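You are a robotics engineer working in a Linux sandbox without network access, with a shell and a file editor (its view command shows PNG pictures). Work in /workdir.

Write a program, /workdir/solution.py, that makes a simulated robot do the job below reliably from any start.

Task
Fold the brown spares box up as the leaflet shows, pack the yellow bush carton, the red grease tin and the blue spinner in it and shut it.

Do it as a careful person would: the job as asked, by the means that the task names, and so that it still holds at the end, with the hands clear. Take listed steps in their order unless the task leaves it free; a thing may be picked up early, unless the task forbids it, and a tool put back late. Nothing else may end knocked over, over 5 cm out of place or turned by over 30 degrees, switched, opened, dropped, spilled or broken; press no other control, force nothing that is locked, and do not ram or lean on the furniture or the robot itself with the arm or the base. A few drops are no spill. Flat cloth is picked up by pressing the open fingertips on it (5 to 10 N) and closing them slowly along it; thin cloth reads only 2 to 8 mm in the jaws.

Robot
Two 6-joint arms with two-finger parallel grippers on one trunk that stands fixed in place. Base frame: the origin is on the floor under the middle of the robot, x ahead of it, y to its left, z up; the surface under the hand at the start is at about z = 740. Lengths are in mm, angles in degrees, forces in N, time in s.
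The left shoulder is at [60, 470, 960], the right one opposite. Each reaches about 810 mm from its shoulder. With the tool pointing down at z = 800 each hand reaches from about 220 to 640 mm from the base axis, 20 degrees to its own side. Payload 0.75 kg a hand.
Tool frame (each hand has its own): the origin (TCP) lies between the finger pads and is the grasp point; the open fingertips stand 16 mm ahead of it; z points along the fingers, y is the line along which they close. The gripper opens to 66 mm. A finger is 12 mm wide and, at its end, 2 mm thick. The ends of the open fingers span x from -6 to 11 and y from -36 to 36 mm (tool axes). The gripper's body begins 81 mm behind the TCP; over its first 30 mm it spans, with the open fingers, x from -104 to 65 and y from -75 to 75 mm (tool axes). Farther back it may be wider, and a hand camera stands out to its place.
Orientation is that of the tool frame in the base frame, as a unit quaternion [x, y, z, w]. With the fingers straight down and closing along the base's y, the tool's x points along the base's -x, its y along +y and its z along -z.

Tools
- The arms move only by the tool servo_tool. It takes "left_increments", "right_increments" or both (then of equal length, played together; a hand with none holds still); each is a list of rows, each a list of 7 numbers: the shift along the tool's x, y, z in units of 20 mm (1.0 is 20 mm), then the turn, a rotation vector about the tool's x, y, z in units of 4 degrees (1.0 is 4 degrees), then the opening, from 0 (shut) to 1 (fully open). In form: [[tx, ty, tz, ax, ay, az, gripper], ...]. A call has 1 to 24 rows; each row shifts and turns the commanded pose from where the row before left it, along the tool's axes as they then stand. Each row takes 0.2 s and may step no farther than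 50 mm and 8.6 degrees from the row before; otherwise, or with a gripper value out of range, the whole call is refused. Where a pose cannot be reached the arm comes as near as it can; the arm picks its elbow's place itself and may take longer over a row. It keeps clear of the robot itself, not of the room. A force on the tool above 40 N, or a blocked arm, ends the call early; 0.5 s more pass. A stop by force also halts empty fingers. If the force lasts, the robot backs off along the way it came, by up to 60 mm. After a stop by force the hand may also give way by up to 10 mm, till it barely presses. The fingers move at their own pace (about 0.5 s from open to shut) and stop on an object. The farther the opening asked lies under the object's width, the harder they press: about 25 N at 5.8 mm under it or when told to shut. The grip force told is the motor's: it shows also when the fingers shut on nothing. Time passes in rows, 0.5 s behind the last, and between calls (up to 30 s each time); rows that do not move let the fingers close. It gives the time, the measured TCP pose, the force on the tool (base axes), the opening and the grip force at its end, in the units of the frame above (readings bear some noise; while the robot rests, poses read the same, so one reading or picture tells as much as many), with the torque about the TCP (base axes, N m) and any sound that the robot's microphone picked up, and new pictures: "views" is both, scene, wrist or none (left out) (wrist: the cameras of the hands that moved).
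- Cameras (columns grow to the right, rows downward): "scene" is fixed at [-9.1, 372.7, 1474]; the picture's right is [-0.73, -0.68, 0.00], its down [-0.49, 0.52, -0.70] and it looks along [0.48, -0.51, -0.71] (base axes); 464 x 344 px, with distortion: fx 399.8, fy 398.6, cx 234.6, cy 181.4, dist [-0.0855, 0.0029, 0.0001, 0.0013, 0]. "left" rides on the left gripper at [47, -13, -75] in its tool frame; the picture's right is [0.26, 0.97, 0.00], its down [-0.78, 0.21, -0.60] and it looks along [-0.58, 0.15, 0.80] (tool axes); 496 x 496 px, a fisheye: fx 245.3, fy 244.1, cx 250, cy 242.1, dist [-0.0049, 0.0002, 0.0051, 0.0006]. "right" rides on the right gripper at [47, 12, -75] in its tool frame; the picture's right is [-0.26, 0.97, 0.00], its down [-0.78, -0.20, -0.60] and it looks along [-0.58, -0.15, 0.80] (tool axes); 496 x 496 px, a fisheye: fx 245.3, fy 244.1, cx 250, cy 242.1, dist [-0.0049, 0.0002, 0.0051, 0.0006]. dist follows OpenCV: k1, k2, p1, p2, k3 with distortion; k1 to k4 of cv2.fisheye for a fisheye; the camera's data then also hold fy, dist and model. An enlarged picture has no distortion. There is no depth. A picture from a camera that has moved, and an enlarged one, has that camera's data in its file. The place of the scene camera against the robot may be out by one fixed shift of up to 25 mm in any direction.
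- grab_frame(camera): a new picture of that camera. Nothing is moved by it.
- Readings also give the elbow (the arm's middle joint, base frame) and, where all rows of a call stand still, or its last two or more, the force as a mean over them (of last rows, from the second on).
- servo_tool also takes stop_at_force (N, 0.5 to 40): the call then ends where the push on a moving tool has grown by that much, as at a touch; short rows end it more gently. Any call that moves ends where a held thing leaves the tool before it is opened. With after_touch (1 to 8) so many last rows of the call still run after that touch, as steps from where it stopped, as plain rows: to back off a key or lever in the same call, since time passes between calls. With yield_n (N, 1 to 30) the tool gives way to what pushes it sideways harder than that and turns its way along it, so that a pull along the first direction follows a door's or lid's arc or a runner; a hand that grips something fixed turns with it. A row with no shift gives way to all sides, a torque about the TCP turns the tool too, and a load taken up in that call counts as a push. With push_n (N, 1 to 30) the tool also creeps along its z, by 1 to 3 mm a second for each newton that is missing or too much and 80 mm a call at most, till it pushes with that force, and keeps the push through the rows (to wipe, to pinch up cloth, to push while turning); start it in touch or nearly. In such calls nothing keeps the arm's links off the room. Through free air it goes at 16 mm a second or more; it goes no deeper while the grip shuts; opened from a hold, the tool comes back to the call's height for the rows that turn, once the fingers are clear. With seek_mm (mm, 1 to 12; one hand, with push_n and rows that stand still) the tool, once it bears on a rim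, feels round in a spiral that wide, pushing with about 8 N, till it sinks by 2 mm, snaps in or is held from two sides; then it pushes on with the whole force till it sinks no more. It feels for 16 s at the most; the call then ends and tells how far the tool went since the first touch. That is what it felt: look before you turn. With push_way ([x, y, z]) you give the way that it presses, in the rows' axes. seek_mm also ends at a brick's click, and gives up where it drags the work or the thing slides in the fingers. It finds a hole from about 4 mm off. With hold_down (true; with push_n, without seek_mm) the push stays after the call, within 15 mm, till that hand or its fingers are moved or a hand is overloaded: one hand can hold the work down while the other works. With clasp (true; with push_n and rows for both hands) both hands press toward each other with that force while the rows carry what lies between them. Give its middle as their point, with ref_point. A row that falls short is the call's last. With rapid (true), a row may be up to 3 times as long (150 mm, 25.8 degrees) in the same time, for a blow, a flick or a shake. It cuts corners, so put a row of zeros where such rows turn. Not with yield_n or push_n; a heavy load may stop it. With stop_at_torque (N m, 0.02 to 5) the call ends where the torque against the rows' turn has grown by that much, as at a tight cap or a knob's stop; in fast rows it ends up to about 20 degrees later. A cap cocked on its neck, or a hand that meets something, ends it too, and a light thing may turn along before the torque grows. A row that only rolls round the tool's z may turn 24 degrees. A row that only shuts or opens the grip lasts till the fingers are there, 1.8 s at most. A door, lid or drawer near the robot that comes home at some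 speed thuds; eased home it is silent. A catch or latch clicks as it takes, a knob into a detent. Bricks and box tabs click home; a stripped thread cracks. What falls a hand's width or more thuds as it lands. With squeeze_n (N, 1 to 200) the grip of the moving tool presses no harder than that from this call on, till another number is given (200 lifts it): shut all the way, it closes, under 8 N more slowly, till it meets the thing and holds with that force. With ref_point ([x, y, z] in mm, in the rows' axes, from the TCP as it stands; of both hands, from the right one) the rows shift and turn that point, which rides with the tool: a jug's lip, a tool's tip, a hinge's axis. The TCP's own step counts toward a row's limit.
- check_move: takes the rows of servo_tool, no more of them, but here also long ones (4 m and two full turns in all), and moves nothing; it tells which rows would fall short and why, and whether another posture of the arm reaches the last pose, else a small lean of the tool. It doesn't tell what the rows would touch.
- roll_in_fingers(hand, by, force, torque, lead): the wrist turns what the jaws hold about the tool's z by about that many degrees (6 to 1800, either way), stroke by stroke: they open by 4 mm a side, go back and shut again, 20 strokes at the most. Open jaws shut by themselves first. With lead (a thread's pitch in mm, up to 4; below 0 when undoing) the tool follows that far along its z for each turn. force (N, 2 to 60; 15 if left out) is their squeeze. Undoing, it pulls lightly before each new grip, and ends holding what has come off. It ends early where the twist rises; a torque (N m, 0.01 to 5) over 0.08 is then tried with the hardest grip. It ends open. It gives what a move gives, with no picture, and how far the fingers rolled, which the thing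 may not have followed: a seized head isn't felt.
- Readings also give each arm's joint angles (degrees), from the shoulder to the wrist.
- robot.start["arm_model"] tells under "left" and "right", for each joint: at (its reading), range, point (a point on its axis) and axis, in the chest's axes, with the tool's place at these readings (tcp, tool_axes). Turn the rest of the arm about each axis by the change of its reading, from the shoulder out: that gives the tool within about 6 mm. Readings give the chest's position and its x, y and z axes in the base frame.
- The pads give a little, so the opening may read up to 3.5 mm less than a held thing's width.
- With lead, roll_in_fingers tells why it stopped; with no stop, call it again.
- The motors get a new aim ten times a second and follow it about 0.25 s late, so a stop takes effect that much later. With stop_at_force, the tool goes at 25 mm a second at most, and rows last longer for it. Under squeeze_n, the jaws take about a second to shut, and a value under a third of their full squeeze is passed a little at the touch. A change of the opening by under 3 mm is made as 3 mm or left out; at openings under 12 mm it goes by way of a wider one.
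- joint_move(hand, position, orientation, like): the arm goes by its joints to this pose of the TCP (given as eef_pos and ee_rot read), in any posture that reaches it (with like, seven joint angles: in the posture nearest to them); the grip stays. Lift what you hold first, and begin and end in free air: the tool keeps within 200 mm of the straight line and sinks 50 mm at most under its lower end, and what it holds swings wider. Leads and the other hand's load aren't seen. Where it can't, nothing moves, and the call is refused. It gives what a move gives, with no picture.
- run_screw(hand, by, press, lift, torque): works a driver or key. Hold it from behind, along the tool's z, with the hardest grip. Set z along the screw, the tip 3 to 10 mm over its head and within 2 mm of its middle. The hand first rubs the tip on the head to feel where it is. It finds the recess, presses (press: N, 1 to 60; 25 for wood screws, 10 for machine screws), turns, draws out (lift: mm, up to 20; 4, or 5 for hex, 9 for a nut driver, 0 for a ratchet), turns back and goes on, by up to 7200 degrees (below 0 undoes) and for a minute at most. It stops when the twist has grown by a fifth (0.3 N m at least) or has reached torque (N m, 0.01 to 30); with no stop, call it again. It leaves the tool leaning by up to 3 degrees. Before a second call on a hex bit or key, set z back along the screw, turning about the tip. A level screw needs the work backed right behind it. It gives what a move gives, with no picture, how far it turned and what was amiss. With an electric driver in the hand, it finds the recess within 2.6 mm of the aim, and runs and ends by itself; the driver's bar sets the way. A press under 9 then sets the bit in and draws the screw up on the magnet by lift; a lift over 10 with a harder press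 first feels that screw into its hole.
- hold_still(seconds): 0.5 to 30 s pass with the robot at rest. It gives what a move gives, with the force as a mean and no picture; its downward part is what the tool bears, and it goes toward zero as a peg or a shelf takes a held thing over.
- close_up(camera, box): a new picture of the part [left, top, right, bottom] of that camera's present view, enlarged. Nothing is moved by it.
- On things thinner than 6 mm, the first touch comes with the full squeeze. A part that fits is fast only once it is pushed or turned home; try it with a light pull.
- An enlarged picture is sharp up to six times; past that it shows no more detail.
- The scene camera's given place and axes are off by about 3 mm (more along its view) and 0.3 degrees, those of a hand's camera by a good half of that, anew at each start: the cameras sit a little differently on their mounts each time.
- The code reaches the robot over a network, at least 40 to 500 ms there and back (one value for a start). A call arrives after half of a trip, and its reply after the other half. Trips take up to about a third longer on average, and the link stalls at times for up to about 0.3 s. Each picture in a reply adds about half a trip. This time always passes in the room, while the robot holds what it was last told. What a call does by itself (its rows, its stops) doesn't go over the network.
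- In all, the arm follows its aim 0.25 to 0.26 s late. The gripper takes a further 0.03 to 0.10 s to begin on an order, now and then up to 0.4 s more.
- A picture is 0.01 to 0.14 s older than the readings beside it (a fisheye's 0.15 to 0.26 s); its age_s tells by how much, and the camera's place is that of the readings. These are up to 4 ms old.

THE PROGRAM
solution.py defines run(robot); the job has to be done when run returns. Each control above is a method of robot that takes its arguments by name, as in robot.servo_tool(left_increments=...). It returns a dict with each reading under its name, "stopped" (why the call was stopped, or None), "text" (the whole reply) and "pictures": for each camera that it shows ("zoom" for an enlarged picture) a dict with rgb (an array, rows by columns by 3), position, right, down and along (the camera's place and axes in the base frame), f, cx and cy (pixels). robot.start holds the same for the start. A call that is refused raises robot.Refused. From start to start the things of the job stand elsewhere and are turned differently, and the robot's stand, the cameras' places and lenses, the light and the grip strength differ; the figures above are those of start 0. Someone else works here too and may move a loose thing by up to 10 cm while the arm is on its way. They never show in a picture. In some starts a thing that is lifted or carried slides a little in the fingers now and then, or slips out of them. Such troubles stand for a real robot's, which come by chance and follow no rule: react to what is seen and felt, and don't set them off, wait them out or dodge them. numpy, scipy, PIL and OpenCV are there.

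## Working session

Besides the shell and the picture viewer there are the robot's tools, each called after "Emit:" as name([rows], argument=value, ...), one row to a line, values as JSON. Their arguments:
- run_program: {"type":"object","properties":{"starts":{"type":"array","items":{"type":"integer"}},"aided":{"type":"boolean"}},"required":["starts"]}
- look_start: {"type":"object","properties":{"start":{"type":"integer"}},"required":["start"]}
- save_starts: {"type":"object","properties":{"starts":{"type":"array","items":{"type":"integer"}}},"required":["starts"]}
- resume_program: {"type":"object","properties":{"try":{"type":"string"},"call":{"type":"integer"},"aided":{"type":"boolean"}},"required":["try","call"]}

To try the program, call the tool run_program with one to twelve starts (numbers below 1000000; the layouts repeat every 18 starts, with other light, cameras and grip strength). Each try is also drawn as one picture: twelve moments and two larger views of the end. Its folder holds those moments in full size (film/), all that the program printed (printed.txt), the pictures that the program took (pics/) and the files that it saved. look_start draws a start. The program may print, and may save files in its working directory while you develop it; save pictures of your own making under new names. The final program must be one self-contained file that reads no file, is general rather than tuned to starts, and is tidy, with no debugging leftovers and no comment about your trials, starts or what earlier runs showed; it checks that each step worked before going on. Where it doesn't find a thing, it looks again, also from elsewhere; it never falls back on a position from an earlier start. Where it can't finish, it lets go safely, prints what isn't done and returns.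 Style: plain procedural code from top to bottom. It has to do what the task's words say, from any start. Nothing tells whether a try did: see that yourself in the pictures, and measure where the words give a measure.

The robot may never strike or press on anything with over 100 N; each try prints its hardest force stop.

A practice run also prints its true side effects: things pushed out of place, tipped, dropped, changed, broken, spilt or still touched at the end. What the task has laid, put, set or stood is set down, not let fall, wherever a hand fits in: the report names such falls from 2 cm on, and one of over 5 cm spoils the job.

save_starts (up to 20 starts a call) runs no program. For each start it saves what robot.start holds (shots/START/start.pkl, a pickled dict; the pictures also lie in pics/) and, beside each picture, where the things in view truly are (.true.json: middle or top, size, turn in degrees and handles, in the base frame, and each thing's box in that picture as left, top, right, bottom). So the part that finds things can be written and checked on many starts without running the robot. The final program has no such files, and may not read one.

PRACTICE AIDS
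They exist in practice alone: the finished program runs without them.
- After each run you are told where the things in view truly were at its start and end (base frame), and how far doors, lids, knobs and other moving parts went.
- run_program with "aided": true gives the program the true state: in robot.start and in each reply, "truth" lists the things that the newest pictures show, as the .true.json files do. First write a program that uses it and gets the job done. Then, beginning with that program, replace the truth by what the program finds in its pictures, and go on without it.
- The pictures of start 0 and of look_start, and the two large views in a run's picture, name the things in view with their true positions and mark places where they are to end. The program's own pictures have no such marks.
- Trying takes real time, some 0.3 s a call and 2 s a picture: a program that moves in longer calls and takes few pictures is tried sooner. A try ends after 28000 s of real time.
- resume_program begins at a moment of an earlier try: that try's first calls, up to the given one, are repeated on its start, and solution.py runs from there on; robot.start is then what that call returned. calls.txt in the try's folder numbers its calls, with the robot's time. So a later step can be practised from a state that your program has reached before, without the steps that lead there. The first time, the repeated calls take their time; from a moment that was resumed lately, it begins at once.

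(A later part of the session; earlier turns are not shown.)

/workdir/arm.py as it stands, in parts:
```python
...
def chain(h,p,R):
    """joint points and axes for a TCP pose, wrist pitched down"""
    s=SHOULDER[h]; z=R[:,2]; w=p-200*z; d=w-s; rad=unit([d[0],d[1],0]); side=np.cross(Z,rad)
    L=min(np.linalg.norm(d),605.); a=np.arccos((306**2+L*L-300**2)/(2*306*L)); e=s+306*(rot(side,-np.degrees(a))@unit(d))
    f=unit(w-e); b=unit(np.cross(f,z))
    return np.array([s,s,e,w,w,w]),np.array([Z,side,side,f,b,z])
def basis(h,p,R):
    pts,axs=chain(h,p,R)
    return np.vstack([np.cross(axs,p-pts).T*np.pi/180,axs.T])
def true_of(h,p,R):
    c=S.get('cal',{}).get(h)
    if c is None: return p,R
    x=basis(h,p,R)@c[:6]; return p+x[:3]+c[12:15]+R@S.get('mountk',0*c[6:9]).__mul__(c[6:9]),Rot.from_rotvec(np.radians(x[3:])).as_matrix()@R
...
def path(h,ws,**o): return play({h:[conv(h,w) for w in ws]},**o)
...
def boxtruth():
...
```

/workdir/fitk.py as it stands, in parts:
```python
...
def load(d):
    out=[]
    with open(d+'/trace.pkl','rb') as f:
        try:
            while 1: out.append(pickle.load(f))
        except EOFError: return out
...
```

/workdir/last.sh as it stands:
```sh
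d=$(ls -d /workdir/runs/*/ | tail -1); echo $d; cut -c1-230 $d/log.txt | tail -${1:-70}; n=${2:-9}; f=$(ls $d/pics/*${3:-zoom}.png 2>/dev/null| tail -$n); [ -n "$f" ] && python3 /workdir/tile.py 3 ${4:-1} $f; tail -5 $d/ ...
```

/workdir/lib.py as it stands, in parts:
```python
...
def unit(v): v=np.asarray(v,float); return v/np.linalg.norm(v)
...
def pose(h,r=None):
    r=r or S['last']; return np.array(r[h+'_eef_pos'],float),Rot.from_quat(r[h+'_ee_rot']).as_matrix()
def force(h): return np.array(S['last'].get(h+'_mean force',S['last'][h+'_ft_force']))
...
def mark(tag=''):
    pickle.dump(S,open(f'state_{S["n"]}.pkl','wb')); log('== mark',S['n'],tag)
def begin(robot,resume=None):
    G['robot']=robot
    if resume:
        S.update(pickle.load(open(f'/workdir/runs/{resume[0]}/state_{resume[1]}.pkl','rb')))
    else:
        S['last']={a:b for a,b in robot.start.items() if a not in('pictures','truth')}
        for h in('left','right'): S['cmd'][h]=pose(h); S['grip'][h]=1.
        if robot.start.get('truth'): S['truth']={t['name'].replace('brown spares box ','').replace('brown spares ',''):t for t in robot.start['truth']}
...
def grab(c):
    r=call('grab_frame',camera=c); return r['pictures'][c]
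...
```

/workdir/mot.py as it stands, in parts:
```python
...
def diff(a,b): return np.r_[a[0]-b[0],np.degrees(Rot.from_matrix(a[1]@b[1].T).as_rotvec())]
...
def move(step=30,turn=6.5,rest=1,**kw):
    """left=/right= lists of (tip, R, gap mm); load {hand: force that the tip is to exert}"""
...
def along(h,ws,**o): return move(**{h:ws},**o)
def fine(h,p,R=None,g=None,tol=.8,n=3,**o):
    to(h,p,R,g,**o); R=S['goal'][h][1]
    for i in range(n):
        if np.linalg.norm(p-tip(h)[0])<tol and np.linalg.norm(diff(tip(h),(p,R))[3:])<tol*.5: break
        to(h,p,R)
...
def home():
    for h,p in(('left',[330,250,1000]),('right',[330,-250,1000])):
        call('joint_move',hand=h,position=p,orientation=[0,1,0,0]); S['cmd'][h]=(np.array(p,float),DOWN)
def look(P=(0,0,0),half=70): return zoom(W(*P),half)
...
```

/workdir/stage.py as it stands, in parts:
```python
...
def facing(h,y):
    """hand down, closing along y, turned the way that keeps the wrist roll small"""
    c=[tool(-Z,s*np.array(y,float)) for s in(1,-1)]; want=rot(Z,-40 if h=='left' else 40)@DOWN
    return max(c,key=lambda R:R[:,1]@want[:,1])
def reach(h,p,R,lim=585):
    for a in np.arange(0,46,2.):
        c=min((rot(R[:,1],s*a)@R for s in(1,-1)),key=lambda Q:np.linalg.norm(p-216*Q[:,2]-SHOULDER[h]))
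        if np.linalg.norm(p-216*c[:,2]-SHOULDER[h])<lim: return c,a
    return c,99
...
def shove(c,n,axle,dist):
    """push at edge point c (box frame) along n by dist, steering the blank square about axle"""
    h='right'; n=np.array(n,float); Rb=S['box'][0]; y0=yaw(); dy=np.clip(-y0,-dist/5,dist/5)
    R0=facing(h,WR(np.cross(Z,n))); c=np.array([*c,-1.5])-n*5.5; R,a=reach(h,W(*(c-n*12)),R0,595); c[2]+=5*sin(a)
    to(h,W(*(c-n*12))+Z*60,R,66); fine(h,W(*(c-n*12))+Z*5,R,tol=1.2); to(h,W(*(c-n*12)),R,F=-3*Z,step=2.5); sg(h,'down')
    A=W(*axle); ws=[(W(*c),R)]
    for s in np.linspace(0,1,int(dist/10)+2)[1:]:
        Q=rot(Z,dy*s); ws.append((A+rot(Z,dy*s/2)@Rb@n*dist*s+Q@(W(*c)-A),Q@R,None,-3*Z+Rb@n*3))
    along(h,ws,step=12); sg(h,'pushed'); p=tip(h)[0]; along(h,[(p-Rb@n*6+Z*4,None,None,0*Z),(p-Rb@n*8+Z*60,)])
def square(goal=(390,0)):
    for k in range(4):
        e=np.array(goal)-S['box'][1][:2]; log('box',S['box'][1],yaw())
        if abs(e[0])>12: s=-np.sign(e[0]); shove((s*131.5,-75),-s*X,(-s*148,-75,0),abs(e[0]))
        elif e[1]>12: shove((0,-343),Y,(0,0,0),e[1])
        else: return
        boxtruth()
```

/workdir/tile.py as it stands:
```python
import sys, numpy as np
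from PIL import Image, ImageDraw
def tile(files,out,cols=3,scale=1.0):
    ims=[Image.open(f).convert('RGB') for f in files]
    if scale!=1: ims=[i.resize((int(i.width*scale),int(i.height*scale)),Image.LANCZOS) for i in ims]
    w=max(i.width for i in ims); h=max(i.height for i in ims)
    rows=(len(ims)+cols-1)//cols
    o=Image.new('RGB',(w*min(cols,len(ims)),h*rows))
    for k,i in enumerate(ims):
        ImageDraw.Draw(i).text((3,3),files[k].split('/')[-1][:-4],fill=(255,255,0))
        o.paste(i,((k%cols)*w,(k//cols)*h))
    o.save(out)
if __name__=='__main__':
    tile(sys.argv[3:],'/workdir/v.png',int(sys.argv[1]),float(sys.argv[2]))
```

Emit:
resume_program(try="023_start11", call=56, aided=true)

```text
start 11: the program crashed; ended at 137 s after 8 calls; force stops 1, the hardest at 41 N; side effects: spares board is still touched; picture: runs/025_start11/film.png
truly, at the start (base frame, mm): brown spares box middle [402.0, -103.0, 749.0], turned -180.0 degrees; yellow bush carton middle [435.0, 186.0, 758.0], turned -17.0 degrees; brown spares box inside top [402.0, -105.0, 751.0], turned -180.0 degrees; red grease tin middle [329.0, 254.0, 755.0], turned -84.0 degrees; blue spinner middle [360.0, 171.0, 758.0], turned -111.0 degrees; brown spares box right side middle [295.0, -103.0, 749.0], turned to -0.0 degrees (shut 90.0, open 0.0); black work board middle [402.0, -150.0, 744.0], turned -90.0 degrees; brown spares box right front ear middle [295.0, 9.0, 749.0], turned to -0.0 degrees (shut 90.0, open 0.0); brown spares box front wall middle [402.0, 9.0, 749.0], turned to -0.0 degrees (shut 90.0, open 0.0); brown spares box right back ear middle [295.0, -215.0, 749.0], turned to 0.0 degrees (shut 90.0, open 0.0); brown spares box back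 wall middle [402.0, -216.0, 749.0], turned to -0.0 degrees (shut 90.0, open 0.0); brown spares box wall top middle [402.0, 38.0, 749.0], turned to 0.0 degrees (shut 90.0, open 0.0); brown spares box left side middle [509.0, -103.0, 749.0], turned to -0.0 degrees (shut 90.0, open 0.0); brown spares box inner wall middle [402.0, 66.0, 749.0], turned to 0.0 degrees (shut 90.0, open 0.0); brown spares box left front ear middle [509.0, 9.0, 749.0], turned to -0.0 degrees (shut 90.0, open 0.0); purple plug middle [493.0, 341.0, 746.0], turned 90.0 degrees
truly, at the end (base frame, mm): brown spares box middle [405.0, -103.0, 749.0], turned -179.0 degrees; yellow bush carton middle [296.0, 446.0, 750.0], turned -90.0 degrees; brown spares box inside top [405.0, -105.0, 751.0], turned -179.0 degrees; red grease tin middle [299.0, 371.0, 750.0], turned -81.0 degrees; blue spinner middle [298.0, 288.0, 750.0], turned -110.0 degrees; brown spares box right back ear middle [299.0, -216.0, 749.0], turned to 0.0 degrees (shut 90.0, open 0.0); brown spares box right side middle [298.0, -104.0, 749.0], turned to -0.0 degrees (shut 90.0, open 0.0); black work board middle [402.0, -150.0, 744.0], turned -90.0 degrees; brown spares box back wall middle [406.0, -215.0, 749.0], turned to -0.0 degrees (shut 90.0, open 0.0); brown spares box right lid wing middle [310.0, -327.0, 749.0], turned to 0.0 degrees (shut 90.0, open 0.0); brown spares box right front ear middle [297.0, 8.0, 749.0], turned to 0.0 degrees (shut 90.0, open 0.0); brown spares box lid middle [407.0, -322.0, 749.0], turned to 0.0 degrees (shut 90.0, open 0.0); brown spares box front wall middle [404.0, 9.0, 749.0], turned to -0.0 degrees (shut 90.0, open 0.0); brown spares box left back ear middle [513.0, -214.0, 749.0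], turned to 0.0 degrees (shut 90.0, open 0.0); brown spares box wall top middle [403.0, 38.0, 749.0], turned to 0.0 degrees (shut 90.0, open 0.0); brown spares box left side middle [512.0, -102.0, 749.0], turned to 0.0 degrees (shut 90.0, open 0.0)
truly, parts that move: brown spares box right side turns from 90 (shut) to 0 (open) degrees: -0 at the start, -0 to -0 on the way, -0 at the end; brown spares box right front ear turns from 90 (shut) to 0 (open) degrees: -0 at the start, -0 to -0 on the way, 0 at the end; brown spares box front wall turns from 90 (shut) to 0 (open) degrees: -0 at the start, -0 to -0 on the way, -0 at the end; brown spares box right back ear turns from 90 (shut) to 0 (open) degrees: 0 at the start, 0 to 0 on the way, 0 at the end; brown spares box back wall turns from 90 (shut) to 0 (open) degrees: -0 at the start, -0 to -0 on the way, -0 at the end; brown spares box wall top turns from 90 (shut) to 0 (open) degrees: 0 at the start, 0 to 0 on the way, 0 at the end; brown spares box left side turns from 90 (shut) to 0 (open) degrees: -0 at the start, -0 to -0 on the way, 0 at the end; brown spares box inner wall turns from 90 (shut) to 0 (open) degrees: 0 at the start, 0 to 0 on the way, 0 at the end
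Traceback (most recent call last):
  File "solution.py", line 5, in run
    square((430,-103)); square(); mark(); look()
    ~~~~~~^^^^^^^^^^^^
  File "/workdir/stage.py", line 38, in square
    if abs(e[0])>12: s=-np.sign(e[0]); shove((s*131.5,-75),-s*X,(-s*148,-75,0),abs(e[0]))
                                       ~~~~~^^^^^^^^^^^^^^^^^^^^^^^^^^^^^^^^^^^^^^^^^^^^^
  File "/workdir/stage.py", line 34, in shove
    along(h,ws,step=12); sg(h,'pushed'); p=tip(h)[0]; along(h,[(p-Rb@n*6+Z*4,None,None,0*Z),(p-Rb@n*8+Z*60,)])
    ~~~~~^^^^^^^^^^^^^^
  File "/workdir/mot.py", line 40, in along
    def along(h,ws,**o): return move(**{h:ws},**o)
                                ~~~~^^^^^^^^^^^^^^
  File "/workdir/mot.py", line 38, in move
    return play(out,step=49,turn=8.5,**kw)
  File "/workdir/lib.py", line 61, in play
    if G.get('strict',1) and (r['stopped'] and 'stop_at_force' not in o or 'out of reach' in r['text']): raise RuntimeError('fault')
                                                                                                         ^^^^^^^^^^^^^^^^^^^^^^^^^^^
RuntimeError: fault
```

```bash
cd /workdir && ./last.sh 40 3
```

```text
/workdir/runs/025_start11/
box [ 402.  -103.4  749.5] -0.013421831077826268
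   !! hands 353 low 91 platform-x 191
   !! hands 362 low 91 platform-x 191
   !! hands 363 low 91 platform-x 191
   !! hands 363 low 91 platform-x 191
   !! hands 363 low 86 platform-x 191
63 down r [-149.8  -74.1   -0.8] err [-0.8  0.9  0.7] [ 0.3  0.  -0. ] F [2. 2. 5.] g 66.0 0.1 | box[-0.  0.  0.] y0 t0 
   >> 64 stopped in row 6 (right hand): the force on the tool passed its limit at 41 N (the readings are from after the stop); the commanded pose is now the measured one
    return play(out,step=49,turn=8.5,**kw)
  File "/workdir/lib.py", line 61, in play
    if G.get('strict',1) and (r['stopped'] and 'stop_at_force' not in o or 'out of reach' in r['text']): raise RuntimeError('fault')
                                                                                                         ^^^^^^^^^^^^^^^^^^^^^^^^^^^
RuntimeError: fault
```

```bash
cd /workdir && cat > tr.py <<'E'
import sys,pickle,glob
from stage import *
d=sorted(glob.glob('/workdir/runs/*/'))[-1]; S.update(pickle.load(open('/workdir/runs/015_start11/state_25.pkl','rb')))
f=open(d+'trace.pkl','rb'); L=[]
while 1:
    try: L.append(pickle.load(f))
    except EOFError: break
for n,ps,cmd,last in L[-int(sys.argv[1]):]:
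    for h in ps:
        print(n,h,'end',end=' '); S['last']=last; print(tip(h)[0],force(h),last[h+'_torque'],last[h+'_joint angles'])
        for p,R in ps[h]: q,Q=true_of(h,p,R); print('    ',q+Q@TIP,np.degrees(Rot.from_matrix(Q@tip(h)[1].T).as_rotvec()))
E
python3 tr.py 2; ls runs/025_start11/film
```

```text
63 right end [ 252.2 -177.5  748.7] [1.9 2.3 4.9] [-0.24, 0.2, -0.06] [55.8, 24.3, 0.0, 120.3, 1.6, 34.9, 54.8]
     [ 255.2 -175.6  754.5] [ 0.5 -0.5 -0.1]
     [ 254.6 -176.4  752.1] [ 0.3 -0.4 -0.1]
     [ 254.2 -177.   749.7] [ 0.2 -0.2 -0. ]
     [ 254.2 -177.   749.7] [ 0.2 -0.2 -0. ]
64 right end [ 262.3 -173.5  749.5] [ 6.9  9.  -0.9] [-0.07, 0.18, -0.11] [55.0, 26.0, 0.0, 116.6, 1.3, 38.5, 48.1]
     [ 261.5 -176.7  750.4] [ 1.6 -1.2 -5.9]
     [ 268.  -177.1  750.1] [ 1.5 -1.2 -5.9]
     [ 282.5 -177.5  751. ] [ 1.7 -1.9 -5.8]
     [ 292.  -177.6  751.2] [ 1.7 -1.9 -5.8]
     [ 301.5 -177.7  751.4] [ 1.7 -2.  -5.8]
     [ 301.5 -177.7  751.4] [ 1.7 -2.  -5.8]
00_119s.png
01_119s.png
02_124s.png
03_124s.png
04_124s.png
05_124s.png
06_131s.png
07_131s.png
08_131s.png
09_131s.png
10_137s.png
11_137s.png
```

View /workdir/runs/025_start11/film.png

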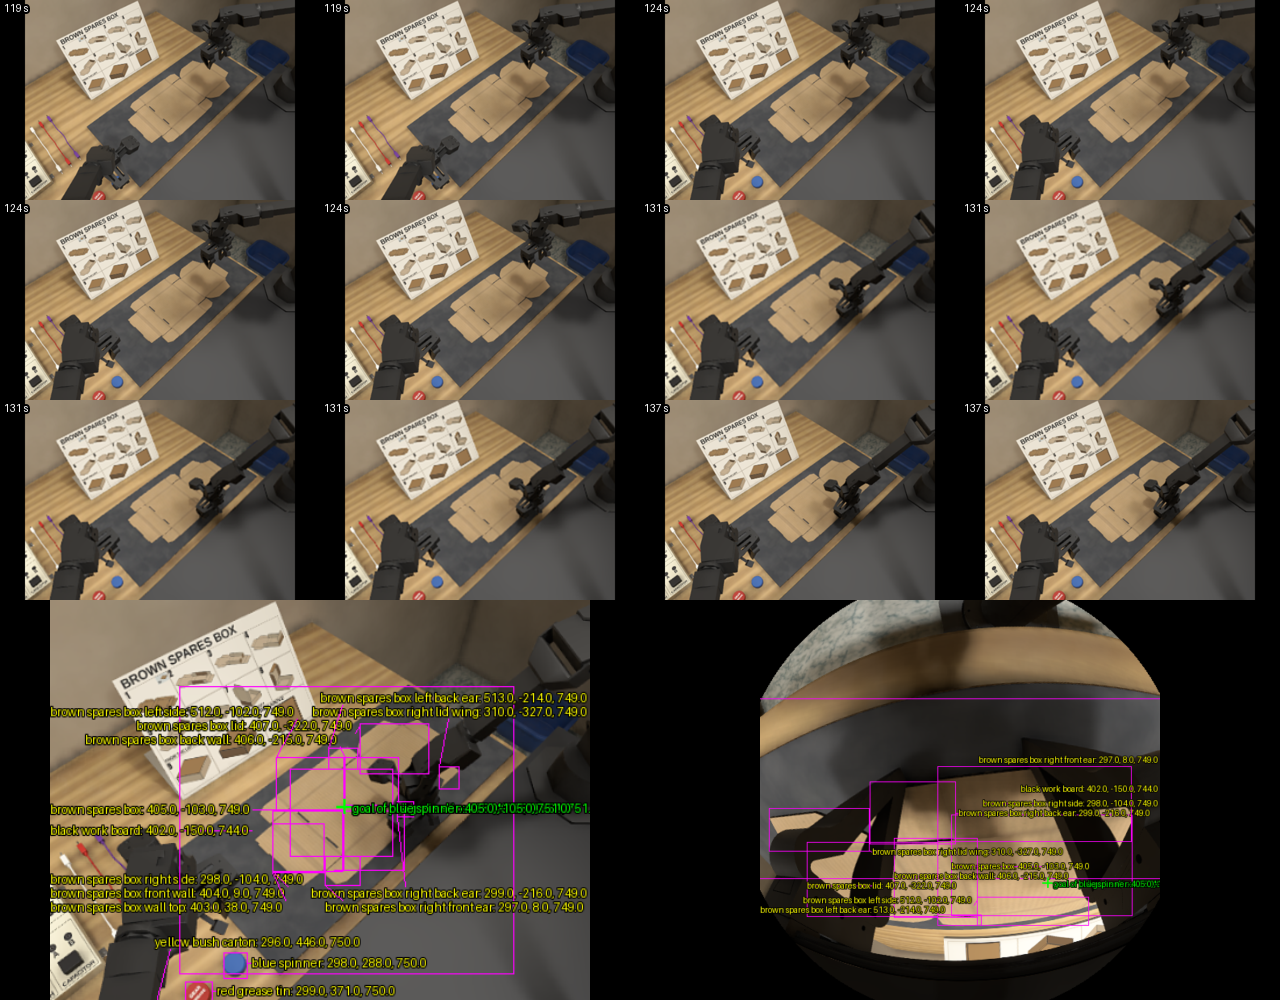

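```bash
cd /workdir && cat > solution.py <<'E'
import sys; sys.path.insert(0,'/workdir')
from stage import *
def t(c,n,z,steps,tilt=0):
    h='right'; boxtruth(); n=np.array(n,float); R=rot(np.cross(n,Z),tilt)@facing(h,WR(np.cross(Z,n))); c=np.array([*c,z-1.5])-n*5.5
    to(h,W(*(c-n*8))+Z*60,R,66); fine(h,W(*(c-n*12))+Z*5,R,tol=1.2); to(h,W(*(c-n*8)),R,step=2.5); sg(h,'down')
    for s in steps: to(h,W(*(c+n*s)),R,step=5); sg(h,f'  {s}')
    p=tip(h)[0]; along(h,[(p-n*6+Z*4,None,None,0*Z),(p-n*8+Z*60,)])
def run(robot):
    begin(robot,('023_start11',56)); grab('scene'); G['quiet']=1
    t((-131.5,-75),X,1.2,[0,4,8,12,20,30])
    t((131.5,-75),-X,1.2,[0,4,8,20,40])
    t((0,-343),Y,1.2,[0,4,8,20,40,70,100])
E
```

```text
(no output)
```

Emit:
resume_program(try="023_start11", call=56, aided=true)

```text
start 11: the program ran to its end; ended at 190 s after 36 calls; force stops 0; side effects: none; picture: runs/026_start11/film.png
truly, at the start (base frame, mm): brown spares box middle [402.0, -103.0, 749.0], turned -180.0 degrees; yellow bush carton middle [435.0, 186.0, 758.0], turned -17.0 degrees; brown spares box inside top [402.0, -105.0, 751.0], turned -180.0 degrees; red grease tin middle [329.0, 254.0, 755.0], turned -84.0 degrees; blue spinner middle [360.0, 171.0, 758.0], turned -111.0 degrees; brown spares box right side middle [295.0, -103.0, 749.0], turned to -0.0 degrees (shut 90.0, open 0.0); black work board middle [402.0, -150.0, 744.0], turned -90.0 degrees; brown spares box right front ear middle [295.0, 9.0, 749.0], turned to -0.0 degrees (shut 90.0, open 0.0); brown spares box front wall middle [402.0, 9.0, 749.0], turned to -0.0 degrees (shut 90.0, open 0.0); brown spares box right back ear middle [295.0, -215.0, 749.0], turned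 to 0.0 degrees (shut 90.0, open 0.0); brown spares box back wall middle [402.0, -216.0, 749.0], turned to -0.0 degrees (shut 90.0, open 0.0); brown spares box wall top middle [402.0, 38.0, 749.0], turned to 0.0 degrees (shut 90.0, open 0.0); brown spares box left side middle [509.0, -103.0, 749.0], turned to -0.0 degrees (shut 90.0, open 0.0); brown spares box inner wall middle [402.0, 66.0, 749.0], turned to 0.0 degrees (shut 90.0, open 0.0); brown spares box left front ear middle [509.0, 9.0, 749.0], turned to -0.0 degrees (shut 90.0, open 0.0); purple plug middle [493.0, 341.0, 746.0], turned 90.0 degrees
truly, at the end (base frame, mm): brown spares box middle [440.0, -5.0, 749.0], turned 178.0 degrees; yellow bush carton middle [296.0, 446.0, 750.0], turned -90.0 degrees; brown spares box inside top [440.0, -7.0, 751.0], turned 178.0 degrees; red grease tin middle [299.0, 371.0, 750.0], turned -81.0 degrees; blue spinner middle [298.0, 288.0, 750.0], turned -110.0 degrees; brown spares box lid flap middle [429.0, -326.0, 750.0], turned to -0.0 degrees (shut 90.0, open 0.0); brown spares box lid middle [432.0, -224.0, 750.0], turned to 0.0 degrees (shut 90.0, open 0.0); brown spares box left lid wing middle [529.0, -230.0, 750.0], turned to 0.0 degrees (shut 90.0, open 0.0); brown spares box right lid wing middle [336.0, -224.0, 750.0], turned to 0.0 degrees (shut 90.0, open 0.0); black work board middle [402.0, -150.0, 744.0], turned -90.0 degrees; brown spares box back wall middle [436.0, -117.0, 749.0], turned to -0.0 degrees (shut 90.0, open 0.0); brown spares box left back ear middle [543.0, -120.0, 750.0], turned to 0.0 degrees (shut 90.0, open 0.0); brown spares box right back ear middle [329.0, -113.0, 750.0], turned to 0.0 degrees (shut 90.0, open 0.0);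 brown spares box right front ear middle [336.0, 111.0, 750.0], turned to 0.0 degrees (shut 90.0, open 0.0); brown spares box inner wall middle [445.0, 165.0, 749.0], turned to 0.0 degrees (shut 90.0, open 0.0); purple plug middle [493.0, 341.0, 746.0], turned 90.0 degrees
truly, parts that move: brown spares box right side turns from 90 (shut) to 0 (open) degrees: -0 at the start, -0 to -0 on the way, -0 at the end; brown spares box right front ear turns from 90 (shut) to 0 (open) degrees: -0 at the start, -0 to -0 on the way, 0 at the end; brown spares box front wall turns from 90 (shut) to 0 (open) degrees: -0 at the start, -0 to -0 on the way, 0 at the end; brown spares box right back ear turns from 90 (shut) to 0 (open) degrees: 0 at the start, 0 to 0 on the way, 0 at the end; brown spares box back wall turns from 90 (shut) to 0 (open) degrees: -0 at the start, -0 to -0 on the way, -0 at the end; brown spares box wall top turns from 90 (shut) to 0 (open) degrees: 0 at the start, 0 to 0 on the way, -0 at the end; brown spares box left side turns from 90 (shut) to 0 (open) degrees: -0 at the start, -0 to -0 on the way, 0 at the end; brown spares box inner wall turns from 90 (shut) to 0 (open) degrees: 0 at the start, 0 to 0 on the way, 0 at the end
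```

```bash
cd /workdir && ./last.sh 40 3
```

```text
/workdir/runs/026_start11/
62 down r [-143.9  -74.9    0.8] err [1.1 0.1 1.1] [ 0.4 -0.2  0.1] F [-4. -6.  4.] g 66.0 0.0 | box[0. 0. 0.] y0 t0 
63   0 r [-138.1  -73.9   -0.4] err [-1.1  1.1 -0.1] [ 0.1 -0.1  0.7] F [-6. -7.  3.] g 66.0 0.1 | box[2. 0. 1.] y0 t0 
64   4 r [-133.1  -74.7   -0.4] err [-0.1  0.3 -0.1] [-0.2  0.1  0.2] F [-5. -5.  3.] g 66.0 0.1 | box[ 7. -1.  1.] y0 t0 
65   8 r [-129.4  -74.5   -0.3] err [-0.4  0.5  0. ] [ 0.1 -0.2 -0.1] F [-3. -3.  4.] g 66.0 0.0 | box[11. -1.  1.] y-1 t0 
66   12 r [-124.4  -75.1    0.4] err [ 0.6 -0.1  0.7] [0.2 0.2 0.3] F [-6. -7.  3.] g 66.0 0.0 | box[16. -1.  1.] y-1 t0 
67   20 r [-117.4  -75.6   -0.6] err [-0.4 -0.6 -0.3] [-0.4  0.   0.4] F [-6. -7.  3.] g 66.0 0.1 | box[23. -2.  1.] y-1 t0 
68   30 r [-108.2  -76.     0.8] err [-1.2 -1.   1.1] [-0.   0.3  0. ] F [-6. -6.  2.] g 66.0 0.0 | box[33. -3.  1.] y-1 t0 
75 down r [146.9 -74.    6.3] err [1.9 1.  6.6] [ 0.6 -0.5 -0. ] F [-3. -2. -5.] g 66.0 0.1 | box[ 0. -0.  1.] y-1 t0 
76   0 r [138.5 -73.5   5. ] err [1.5 1.5 5.3] [-0.  -0.3  0.1] F [26. 13. -5.] g 66.0 0.1 | box[ 0. -0.  1.] y-1 t0 
77   4 r [135.9 -72.3   4.5] err [2.9 2.7 4.8] [ 0.6 -0.8 -0.4] F [24. 13. -6.] g 66.0 0.1 | box[ 0. -0.  1.] y-1 t0 
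78   8 r [131.6 -74.7   4.5] err [2.6 0.3 4.8] [ 0.2 -0.5  0.1] F [23. 12. -6.] g 66.0 0.0 | box[ 0. -0.  1.] y-1 t0 
79   20 r [117.8 -73.8   5.5] err [0.8 1.2 5.8] [ 0.3 -0.5  0.2] F [22. 12. -5.] g 66.0 0.1 | box[ 0. -0.  1.] y-1 t0 
80   40 r [ 97.7 -73.7   4.1] err [0.7 1.3 4.4] [ 0.4 -0.5 -0.1] F [19. 11. -6.] g 66.0 0.1 | box[ 0. -0.  1.] y-1 t0 
84 down r [  -0.7 -356.7    0.3] err [-0.7 -0.2  0.6] [-0.   0.  -0.1] F [-6. -0.  5.] g 66.0 0.0 | box[ 0. -0.  1.] y-1 t0 
85   0 r [   0.1 -349.5   -0.3] err [ 0.1 -1.  -0. ] [-0.1 -0.1 -0.1] F [-7. -1.  3.] g 66.0 0.1 | box[0. 1. 1.] y-1 t0 
86   4 r [  -0.6 -344.4   -0.3] err [-0.6  0.1  0. ] [0.  0.3 0.1] F [-7. -1.  2.] g 66.0 0.1 | box[1. 6. 0.] y-2 t0 
87   8 r [  -0.6 -341.5   -0.4] err [-0.6 -1.  -0.1] [-0.3  0.2 -0.1] F [-7. -1.  5.] g 66.0 0.0 | box[1. 9. 0.] y-2 t0 
88   20 r [   0.4 -329.5   -0.8] err [ 0.4 -1.  -0.5] [ 0.  -0.1 -0.1] F [-6. -1.  3.] g 66.0 0.0 | box[ 3. 21.  0.] y-2 t0 
89   40 r [  -1.7 -308.8   -0.4] err [-1.7 -0.3 -0.1] [-0.2  0.  -0.3] F [-7. -1.  5.] g 66.0 0.1 | box[ 2. 42.  0.] y-2 t0 
90   70 r [   0.8 -278.2    0.1] err [0.8 0.3 0.4] [ 0.3  0.3 -0.3] F [-8. -2.  4.] g 66.0 0.1 | box[ 3. 72.  0.] y-2 t0 
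91   100 r [  -1.3 -249.2    0.1] err [-1.3 -0.7  0.4] [-0.2  0.2 -0.1] F [-8. -2.  3.] g 66.0 0.0 | box[  2. 101.   0.] y-2 t0 
```

```bash
cd /workdir && python3 - <<'E'
s=open('stage.py').read()
s=s.replace("c=np.array([*c,-1.5])-n*5.5; R,a=reach(h,W(*(c-n*12)),R0,595)","c=np.array([*c,-.3])-n*3; R,a=reach(h,W(*(c-n*12)),R0,560)")
s=s.replace("to(h,W(*(c-n*12)),R,F=-3*Z,step=2.5)","to(h,W(*(c-n*8)),R,step=2.5)").replace(",Q@R,None,-3*Z+Rb@n*3))",",Q@R))").replace("lim=585","lim=565")
s=s.replace("along(h,ws,step=12); sg(h,'pushed');","[along(h,ws[i:i+4],step=6) for i in range(0,len(ws),4)]; sg(h,'pushed');")
open('stage.py','w').write(s)
E
cat > solution.py <<'E'
import sys; sys.path.insert(0,'/workdir')
from stage import *
def run(robot):
    begin(robot,('023_start11',56)); grab('scene'); G['quiet']=1
    square((440,-103)); square(); to('right',[330,-200,950],DOWN); look(); boxtruth(); mark()
E
```

```text
(no output)
```

Emit:
resume_program(try="023_start11", call=56, aided=true)

```text
start 11: the program ran to its end; ended at 207 s after 46 calls; force stops 0; side effects: none; picture: runs/027_start11/film.png
truly, at the start (base frame, mm): brown spares box middle [402.0, -103.0, 749.0], turned -180.0 degrees; yellow bush carton middle [435.0, 186.0, 758.0], turned -17.0 degrees; brown spares box inside top [402.0, -105.0, 751.0], turned -180.0 degrees; red grease tin middle [329.0, 254.0, 755.0], turned -84.0 degrees; blue spinner middle [360.0, 171.0, 758.0], turned -111.0 degrees; brown spares box right side middle [295.0, -103.0, 749.0], turned to -0.0 degrees (shut 90.0, open 0.0); black work board middle [402.0, -150.0, 744.0], turned -90.0 degrees; brown spares box right front ear middle [295.0, 9.0, 749.0], turned to -0.0 degrees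 (shut 90.0, open 0.0); brown spares box front wall middle [402.0, 9.0, 749.0], turned to -0.0 degrees (shut 90.0, open 0.0); brown spares box right back ear middle [295.0, -215.0, 749.0], turned to 0.0 degrees (shut 90.0, open 0.0); brown spares box back wall middle [402.0, -216.0, 749.0], turned to -0.0 degrees (shut 90.0, open 0.0); brown spares box wall top middle [402.0, 38.0, 749.0], turned to 0.0 degrees (shut 90.0, open 0.0); brown spares box left side middle [509.0, -103.0, 749.0], turned to -0.0 degrees (shut 90.0, open 0.0); brown spares box inner wall middle [402.0, 66.0, 749.0], turned to 0.0 degrees (shut 90.0, open 0.0); brown spares box left front ear middle [509.0, 9.0, 749.0], turned to -0.0 degrees (shut 90.0, open 0.0); purple plug middle [493.0, 341.0, 746.0], turned 90.0 degrees
truly, at the end (base frame, mm): brown spares box middle [438.0, -105.0, 750.0], turned 179.0 degrees; yellow bush carton middle [296.0, 446.0, 750.0], turned -90.0 degrees; brown spares box inside top [438.0, -107.0, 751.0], turned 179.0 degrees; red grease tin middle [299.0, 371.0, 750.0], turned -81.0 degrees; blue spinner middle [298.0, 288.0, 750.0], turned -110.0 degrees; brown spares box right back ear middle [329.0, -215.0, 750.0], turned to 0.0 degrees (shut 90.0, open 0.0); brown spares box right side middle [331.0, -103.0, 750.0], turned to -0.0 degrees (shut 90.0, open 0.0); black work board middle [402.0, -150.0, 744.0], turned -90.0 degrees; brown spares box back wall middle [436.0, -217.0, 750.0], turned to -0.0 degrees (shut 90.0, open 0.0); brown spares box right lid wing middle [338.0, -326.0, 750.0], turned to 0.0 degrees (shut 90.0, open 0.0); brown spares box lid middle [434.0, -324.0, 750.0], turned to 0.0 degrees (shut 90.0, open 0.0); purple plug middle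 [493.0, 341.0, 746.0], turned 90.0 degrees; brown spares box left back ear middle [543.0, -219.0, 750.0], turned to 0.0 degrees (shut 90.0, open 0.0); brown spares box right front ear middle [333.0, 9.0, 750.0], turned to 0.0 degrees (shut 90.0, open 0.0); red plug middle [493.0, 383.0, 746.0], turned 90.0 degrees; brown spares box left side middle [545.0, -107.0, 750.0], turned to -0.0 degrees (shut 90.0, open 0.0)
truly, parts that move: brown spares box right side turns from 90 (shut) to 0 (open) degrees: -0 at the start, -0 to -0 on the way, -0 at the end; brown spares box right front ear turns from 90 (shut) to 0 (open) degrees: -0 at the start, -0 to -0 on the way, 0 at the end; brown spares box front wall turns from 90 (shut) to 0 (open) degrees: -0 at the start, -0 to -0 on the way, -0 at the end; brown spares box right back ear turns from 90 (shut) to 0 (open) degrees: 0 at the start, 0 to 0 on the way, 0 at the end; brown spares box back wall turns from 90 (shut) to 0 (open) degrees: -0 at the start, -0 to -0 on the way, -0 at the end; brown spares box wall top turns from 90 (shut) to 0 (open) degrees: 0 at the start, 0 to 0 on the way, 0 at the end; brown spares box left side turns from 90 (shut) to 0 (open) degrees: -0 at the start, -0 to -0 on the way, -0 at the end; brown spares box inner wall turns from 90 (shut) to 0 (open) degrees: 0 at the start, 0 to 0 on the way, 0 at the end
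```

```bash
cd /workdir && ./last.sh 40 3
```

```text
/workdir/runs/027_start11/
box [ 402.  -103.4  749.5] -0.013421831077826268
62 down r [-141.3  -73.8    0.6] err [1.2 1.2 0.9] [ 0.  -0.2  0.3] F [-4. -7.  3.] g 66.0 0.0 | box[-0.  0.  0.] y0 t0 
64 pushed r [-105.5  -76.1   -0.6] err [-9.  -1.1 -0.3] [-0.9  0.7  2.4] F [-11.  -8.   9.] g 65.6 0.0 | box[36. -2.  0.] y-1 t0 
box [ 438.2 -105.4  749.5] -1.1166102705400829
box [ 438.2 -105.4  749.5] -1.1166102705400829
70 down r [143.6 -74.    5.3] err [1.1 1.  4.5] [ 0.  -0.3 -0.1] F [19. 12. -6.] g 66.0 0.2 | box[-0.  0.  1.] y-1 t0 
72 pushed r [ 87.6 -69.1   4.9] err [1.3 0.8 4.1] [ 0.3 -0.3 -0.1] F [14.  9. -6.] g 66.0 0.0 | box[-0.  0.  1.] y-1 t0 
box [ 438.2 -105.4  749.5] -1.1166102705400829
79 down r [141.5 -75.2   0.3] err [-1.  -0.2 -0.5] [-0.1  0.1 -0.1] F [-3. -2.  3.] g 65.9 0.0 | box[-0.  0.  1.] y-1 t0 
81 pushed r [ 88.1 -67.8   6. ] err [1.8 2.2 5.2] [ 0.3 -0.6 -0.1] F [14. 11. -5.] g 66.0 0.0 | box[-0.  0.  1.] y-1 t0 
box [ 438.2 -105.4  749.5] -1.1166102705400829
88 down r [142.1 -75.   -0.1] err [-0.4  0.  -0.9] [ 0.   0.1 -0.1] F [10.  6.  4.] g 65.7 0.0 | box[-0.  0.  0.] y-1 t0 
90 pushed r [ 89.7 -67.1   6.3] err [3.5 2.9 5.5] [ 0.5 -1.  -0.1] F [14. 10. -6.] g 66.0 0.1 | box[-0.  0.  1.] y-1 t0 
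box [ 438.2 -105.4  749.5] -1.1166102705400829
96 down r [144.1 -73.    6.8] err [1.6 2.  6. ] [ 0.1 -0.4  0. ] F [18. 10. -6.] g 66.0 0.1 | box[-0.  0.  1.] y-1 t0 
98 pushed r [ 86.7 -68.7   5.1] err [0.4 1.3 4.3] [ 0.2 -0.5 -0.1] F [13. 10. -6.] g 66.0 0.1 | box[-0.  0.  1.] y-1 t0 
== mark 102 
```

```bash
cd /workdir && cat > solution.py <<'E'
import sys; sys.path.insert(0,'/workdir')
from stage import *
def run(robot):
    begin(robot); G['quiet']=1; home(); rg=np.random.default_rng(1); D=[]
    for k in range(22):
        P={}
        for h,s in(('left',1),('right',-1)):
            while 1:
                p=np.array([rg.uniform(280,600),s*rg.uniform(130,420),rg.uniform(850,1000)]); R=Rot.from_rotvec(np.radians(rg.normal(size=3)*[18,18,0])).as_matrix()@rot(Z,rg.uniform(-70,70))@DOWN
                L=np.linalg.norm(p-216*R[:,2]-SHOULDER[h])
                if 330<L<585 and (p-216*R[:,2])[1]*s>110 and (p-216*R[:,2])[0]>260: break
            P[h]=(p,R)
        move(**{h:[P[h]] for h in P})
        for i in range(3):
            Q={h:(P[h][0]+unit(rg.normal(size=3))*18,Rot.from_rotvec(np.radians(rg.normal(size=3)*2)).as_matrix()@P[h][1]) for h in P}
            before=dict(S['last']); move(**{h:[Q[h]] for h in P},step=rg.choice([6,20]))
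            for h in P: D.append((h,before,dict(S['last']),S['cmd'][h],S['goal'][h]))
    pickle.dump(D,open('fr.pkl','wb'))
E
```

```text
(no output)
```

Emit:
run_program(starts=[11,4])

```text
start 11: the program crashed; ended at 36 s after 16 calls; force stops 0; side effects: none; picture: runs/028_start11/film.png
truly, at the start (base frame, mm): brown spares box middle [402.0, -103.0, 749.0], turned -180.0 degrees; yellow bush carton middle [435.0, 186.0, 758.0], turned -17.0 degrees; brown spares box inside top [402.0, -105.0, 751.0], turned -180.0 degrees; red grease tin middle [329.0, 254.0, 755.0], turned -84.0 degrees; blue spinner middle [360.0, 171.0, 758.0], turned -111.0 degrees; brown spares box right side middle [295.0, -103.0, 749.0], turned to -0.0 degrees (shut 90.0, open 0.0); black work board middle [402.0, -150.0, 744.0], turned -90.0 degrees; brown spares box right front ear middle [295.0, 9.0, 749.0], turned to -0.0 degrees (shut 90.0, open 0.0); brown spares box front wall middle [402.0, 9.0, 749.0], turned to -0.0 degrees (shut 90.0, open 0.0); brown spares box right back ear middle [295.0, -215.0, 749.0], turned to 0.0 degrees (shut 90.0, open 0.0); brown spares box back wall middle [402.0, -216.0, 749.0], turned to -0.0 degrees (shut 90.0, open 0.0); brown spares box wall top middle [402.0, 38.0, 749.0], turned to 0.0 degrees (shut 90.0, open 0.0); brown spares box left side middle [509.0, -103.0, 749.0], turned to -0.0 degrees (shut 90.0, open 0.0); brown spares box inner wall middle [402.0, 66.0, 749.0], turned to 0.0 degrees (shut 90.0, open 0.0); brown spares box left front ear middle [509.0, 9.0, 749.0], turned to -0.0 degrees (shut 90.0, open 0.0); purple plug middle [493.0, 341.0, 746.0], turned 90.0 degrees
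truly, at the end (base frame, mm): brown spares box middle [402.0, -103.0, 749.0], turned -180.0 degrees; yellow bush carton middle [435.0, 186.0, 758.0], turned -17.0 degrees; brown spares box inside top [402.0, -105.0, 751.0], turned -180.0 degrees; red grease tin middle [329.0, 254.0, 755.0], turned -84.0 degrees; blue spinner middle [360.0, 171.0, 758.0], turned -111.0 degrees; brown spares box left back ear middle [509.0, -215.0, 749.0], turned to 0.0 degrees (shut 90.0, open 0.0); brown spares box back wall middle [402.0, -216.0, 749.0], turned to -0.0 degrees (shut 90.0, open 0.0); brown spares box left lid wing middle [499.0, -326.0, 749.0], turned to 0.0 degrees (shut 90.0, open 0.0); black work board middle [402.0, -150.0, 744.0], turned -90.0 degrees; brown spares box left side middle [509.0, -103.0, 749.0], turned to -0.0 degrees (shut 90.0, open 0.0); brown spares box lid middle [402.0, -323.0, 749.0], turned to 0.0 degrees (shut 90.0, open 0.0); brown spares box right back ear middle [295.0, -215.0, 749.0], turned to 0.0 degrees (shut 90.0, open 0.0); brown spares box right lid wing middle [305.0, -326.0, 749.0], turned to 0.0 degrees (shut 90.0, open 0.0); brown spares box lid flap middle [402.0, -425.0, 749.0], turned to 0.0 degrees (shut 90.0, open 0.0); brown spares box right side middle [295.0, -103.0, 749.0], turned to -0.0 degrees (shut 90.0, open 0.0); brown spares box left front ear middle [509.0, 9.0, 749.0], turned to -0.0 degrees (shut 90.0, open 0.0)
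truly, parts that move: brown spares box right side turns from 90 (shut) to 0 (open) degrees: -0 at the start, -0 to -0 on the way, -0 at the end; brown spares box right front ear turns from 90 (shut) to 0 (open) degrees: -0 at the start, -0 to -0 on the way, -0 at the end; brown spares box front wall turns from 90 (shut) to 0 (open) degrees: -0 at the start, -0 to -0 on the way, -0 at the end; brown spares box right back ear turns from 90 (shut) to 0 (open) degrees: 0 at the start, 0 to 0 on the way, 0 at the end; brown spares box back wall turns from 90 (shut) to 0 (open) degrees: -0 at the start, -0 to -0 on the way, -0 at the end; brown spares box wall top turns from 90 (shut) to 0 (open) degrees: 0 at the start, 0 to 0 on the way, 0 at the end; brown spares box left side turns from 90 (shut) to 0 (open) degrees: -0 at the start, -0 to -0 on the way, -0 at the end; brown spares box inner wall turns from 90 (shut) to 0 (open) degrees: 0 at the start, 0 to 0 on the way, 0 at the end
Traceback (most recent call last):
  File "solution.py", line 16, in run
    before=dict(S['last']); move(**{h:[Q[h]] for h in P},step=rg.choice([6,20]))
                            ~~~~^^^^^^^^^^^^^^^^^^^^^^^^^^^^^^^^^^^^^^^^^^^^^^^^
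  File "/workdir/mot.py", line 38, in move
    return play(out,step=49,turn=8.5,**kw)
  File "/workdir/lib.py", line 61, in play
    if G.get('strict',1) and (r['stopped'] and 'stop_at_force' not in o or 'out of reach' in r['text']): raise RuntimeError('fault')
                                                                                                         ^^^^^^^^^^^^^^^^^^^^^^^^^^^
RuntimeError: fault

start 4: the program crashed; ended at 32 s after 16 calls; force stops 0; side effects: none; picture: runs/028_start4/film.png
truly, at the start (base frame, mm): brown spares box middle [457.0, -78.0, 749.0], turned 179.0 degrees; yellow bush carton middle [623.0, 227.0, 758.0], turned 3.0 degrees; brown spares box inside top [457.0, -79.0, 751.0], turned 179.0 degrees; red grease tin middle [438.0, 184.0, 758.0], turned 123.0 degrees; blue spinner middle [319.0, 104.0, 758.0], turned 116.0 degrees; brown spares box right side middle [350.0, -77.0, 749.0], turned to -0.0 degrees (shut 90.0, open 0.0); brown spares box right back ear middle [349.0, -189.0, 749.0], turned to 0.0 degrees (shut 90.0, open 0.0); brown spares box right front ear middle [351.0, 36.0, 749.0], turned to -0.0 degrees (shut 90.0, open 0.0); black work board middle [456.0, -124.0, 744.0], turned -91.0 degrees; brown spares box inner wall middle [458.0, 92.0, 749.0], turned to 0.0 degrees (shut 90.0, open 0.0); brown spares box wall top middle [458.0, 63.0, 749.0], turned to -0.0 degrees (shut 90.0, open 0.0); brown spares box back wall middle [456.0, -190.0, 749.0], turned to -0.0 degrees (shut 90.0, open 0.0); brown spares box front wall middle [458.0, 35.0, 749.0], turned to -0.0 degrees (shut 90.0, open 0.0); brown spares box right lid wing middle [358.0, -299.0, 749.0], turned to 0.0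 degrees (shut 90.0, open 0.0); brown spares box lid middle [455.0, -297.0, 749.0], turned to 0.0 degrees (shut 90.0, open 0.0); brown spares box left side middle [564.0, -79.0, 749.0], turned to -0.0 degrees (shut 90.0, open 0.0)
truly, at the end (base frame, mm): brown spares box middle [457.0, -78.0, 749.0], turned 179.0 degrees; yellow bush carton middle [623.0, 227.0, 758.0], turned 3.0 degrees; brown spares box inside top [457.0, -79.0, 751.0], turned 179.0 degrees; red grease tin middle [438.0, 184.0, 758.0], turned 123.0 degrees; blue spinner middle [319.0, 104.0, 758.0], turned 116.0 degrees; brown spares box back wall middle [456.0, -190.0, 749.0], turned to -0.0 degrees (shut 90.0, open 0.0); brown spares box lid middle [455.0, -297.0, 749.0], turned to 0.0 degrees (shut 90.0, open 0.0); brown spares box left back ear middle [563.0, -190.0, 749.0], turned to 0.0 degrees (shut 90.0, open 0.0); black work board middle [456.0, -124.0, 744.0], turned -91.0 degrees; brown spares box left lid wing middle [552.0, -301.0, 749.0], turned to 0.0 degrees (shut 90.0, open 0.0); brown spares box right back ear middle [349.0, -189.0, 749.0], turned to 0.0 degrees (shut 90.0, open 0.0); brown spares box right lid wing middle [358.0, -299.0, 749.0], turned to 0.0 degrees (shut 90.0, open 0.0); brown spares box left side middle [564.0, -79.0, 749.0], turned to -0.0 degrees (shut 90.0, open 0.0); brown spares box lid flap middle [454.0, -399.0, 749.0], turned to 0.0 degrees (shut 90.0, open 0.0); brown spares box right side middle [350.0, -77.0, 749.0], turned to -0.0 degrees (shut 90.0, open 0.0); brown spares box inner wall middle [458.0, 92.0, 749.0], turned to 0.0 degrees (shut 90.0, open 0.0)
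truly, parts that move: brown spares box right side turns from 90 (shut) to 0 (open) degrees: -0 at the start, -0 to -0 on the way, -0 at the end; brown spares box right back ear turns from 90 (shut) to 0 (open) degrees: 0 at the start, 0 to 0 on the way, 0 at the end; brown spares box right front ear turns from 90 (shut) to 0 (open) degrees: -0 at the start, -0 to -0 on the way, -0 at the end; brown spares box inner wall turns from 90 (shut) to 0 (open) degrees: 0 at the start, 0 to 0 on the way, 0 at the end; brown spares box wall top turns from 90 (shut) to 0 (open) degrees: -0 at the start, -0 to -0 on the way, -0 at the end; brown spares box back wall turns from 90 (shut) to 0 (open) degrees: -0 at the start, -0 to -0 on the way, -0 at the end; brown spares box front wall turns from 90 (shut) to 0 (open) degrees: -0 at the start, -0 to -0 on the way, -0 at the end; brown spares box right lid wing turns from 90 (shut) to 0 (open) degrees: 0 at the start, 0 to 0 on the way, 0 at the end
Traceback (most recent call last):
  File "solution.py", line 16, in run
    before=dict(S['last']); move(**{h:[Q[h]] for h in P},step=rg.choice([6,20]))
                            ~~~~^^^^^^^^^^^^^^^^^^^^^^^^^^^^^^^^^^^^^^^^^^^^^^^^
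  File "/workdir/mot.py", line 38, in move
    return play(out,step=49,turn=8.5,**kw)
  File "/workdir/lib.py", line 61, in play
    if G.get('strict',1) and (r['stopped'] and 'stop_at_force' not in o or 'out of reach' in r['text']): raise RuntimeError('fault')
                                                                                                         ^^^^^^^^^^^^^^^^^^^^^^^^^^^
RuntimeError: fault
```

```bash
cd /workdir && cat > fr.py <<'E'
from stage import *
import glob
np.set_printoptions(precision=2)
def grav(h,a):
    pts,axs=chain(h,*a); m=np.array([pts[0]+pts[2],pts[2]+pts[3],pts[3]+a[0]])/2000
    return [np.cross(m[i]-pts[1]/1000,Z)@axs[1] for i in range(3)],[np.cross(m[i]-pts[2]/1000,Z)@axs[2] for i in(1,2)],[np.cross(m[2]-pts[3]/1000,Z)@axs[j] for j in(3,4)]
for f in sorted(glob.glob('runs/*/fr.pkl')):
  D=pickle.load(open(f,'rb'))
  for hh in('left','right'):
    E=[];Sg=[];Gv=[];Er=[]
    for h,b,l,c,g in D:
        if h!=hh: continue
        a=pose(h,l); J=basis(h,*a); E.append(np.linalg.solve(J,diff(c,a))); Sg.append(np.linalg.solve(J,diff(a,pose(h,b)))); Gv.append(grav(h,a)); Er.append(a[0]+a[1]@TIP-g[0])
    E=np.array(E);Sg=np.array(Sg); print(f,hh,'rms',np.sqrt((np.array(Er)**2).mean(0)))
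    for j in range(6):
        ok=abs(Sg[:,j])>.5; s=np.sign(Sg[ok,j])
        g=np.array([[0,np.dot(G_[0],[1,1,1.2]),np.dot(G_[1],[1,1.2]),G_[2][0],G_[2][1],0][j] for G_ in Gv])[ok]
        A=np.c_[s,s*abs(g),g,1+0*g]; x=np.linalg.lstsq(A,E[ok,j],rcond=None)[0]
        print('  ',j,ok.sum(),'band',x[:2],'sag',x[2:],'res',np.std(A@x-E[ok,j]).round(3),'g',g.min().round(2),g.max().round(2))
E
python3 fr.py
```

```text
(no output)
```

```bash
cd /workdir && tail -2 runs/028_start11/log.txt | cut -c1-400; sed -i "s/G\['quiet'\]=1; home()/G['quiet']=1; G['strict']=0; home()/; s/for h in P: D.append/for h in P:\n                if 'reach' not in G['r']['text']: D.append/; s/range(22)/range(26)/" solution.py; tail -5 solution.py
```

```text
   >> 16 left hand out of reach, approached as far as the arm can: row 1 (row 1: joint 5 at its end (1 is at the shoulder); short by 10.0 mm and 2.0 degrees)
            Q={h:(P[h][0]+unit(rg.normal(size=3))*18,Rot.from_rotvec(np.radians(rg.normal(size=3)*2)).as_matrix()@P[h][1]) for h in P}
            before=dict(S['last']); move(**{h:[Q[h]] for h in P},step=rg.choice([6,20]))
            for h in P:
                if 'reach' not in G['r']['text']: D.append((h,before,dict(S['last']),S['cmd'][h],S['goal'][h]))
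    pickle.dump(D,open('fr.pkl','wb'))
```

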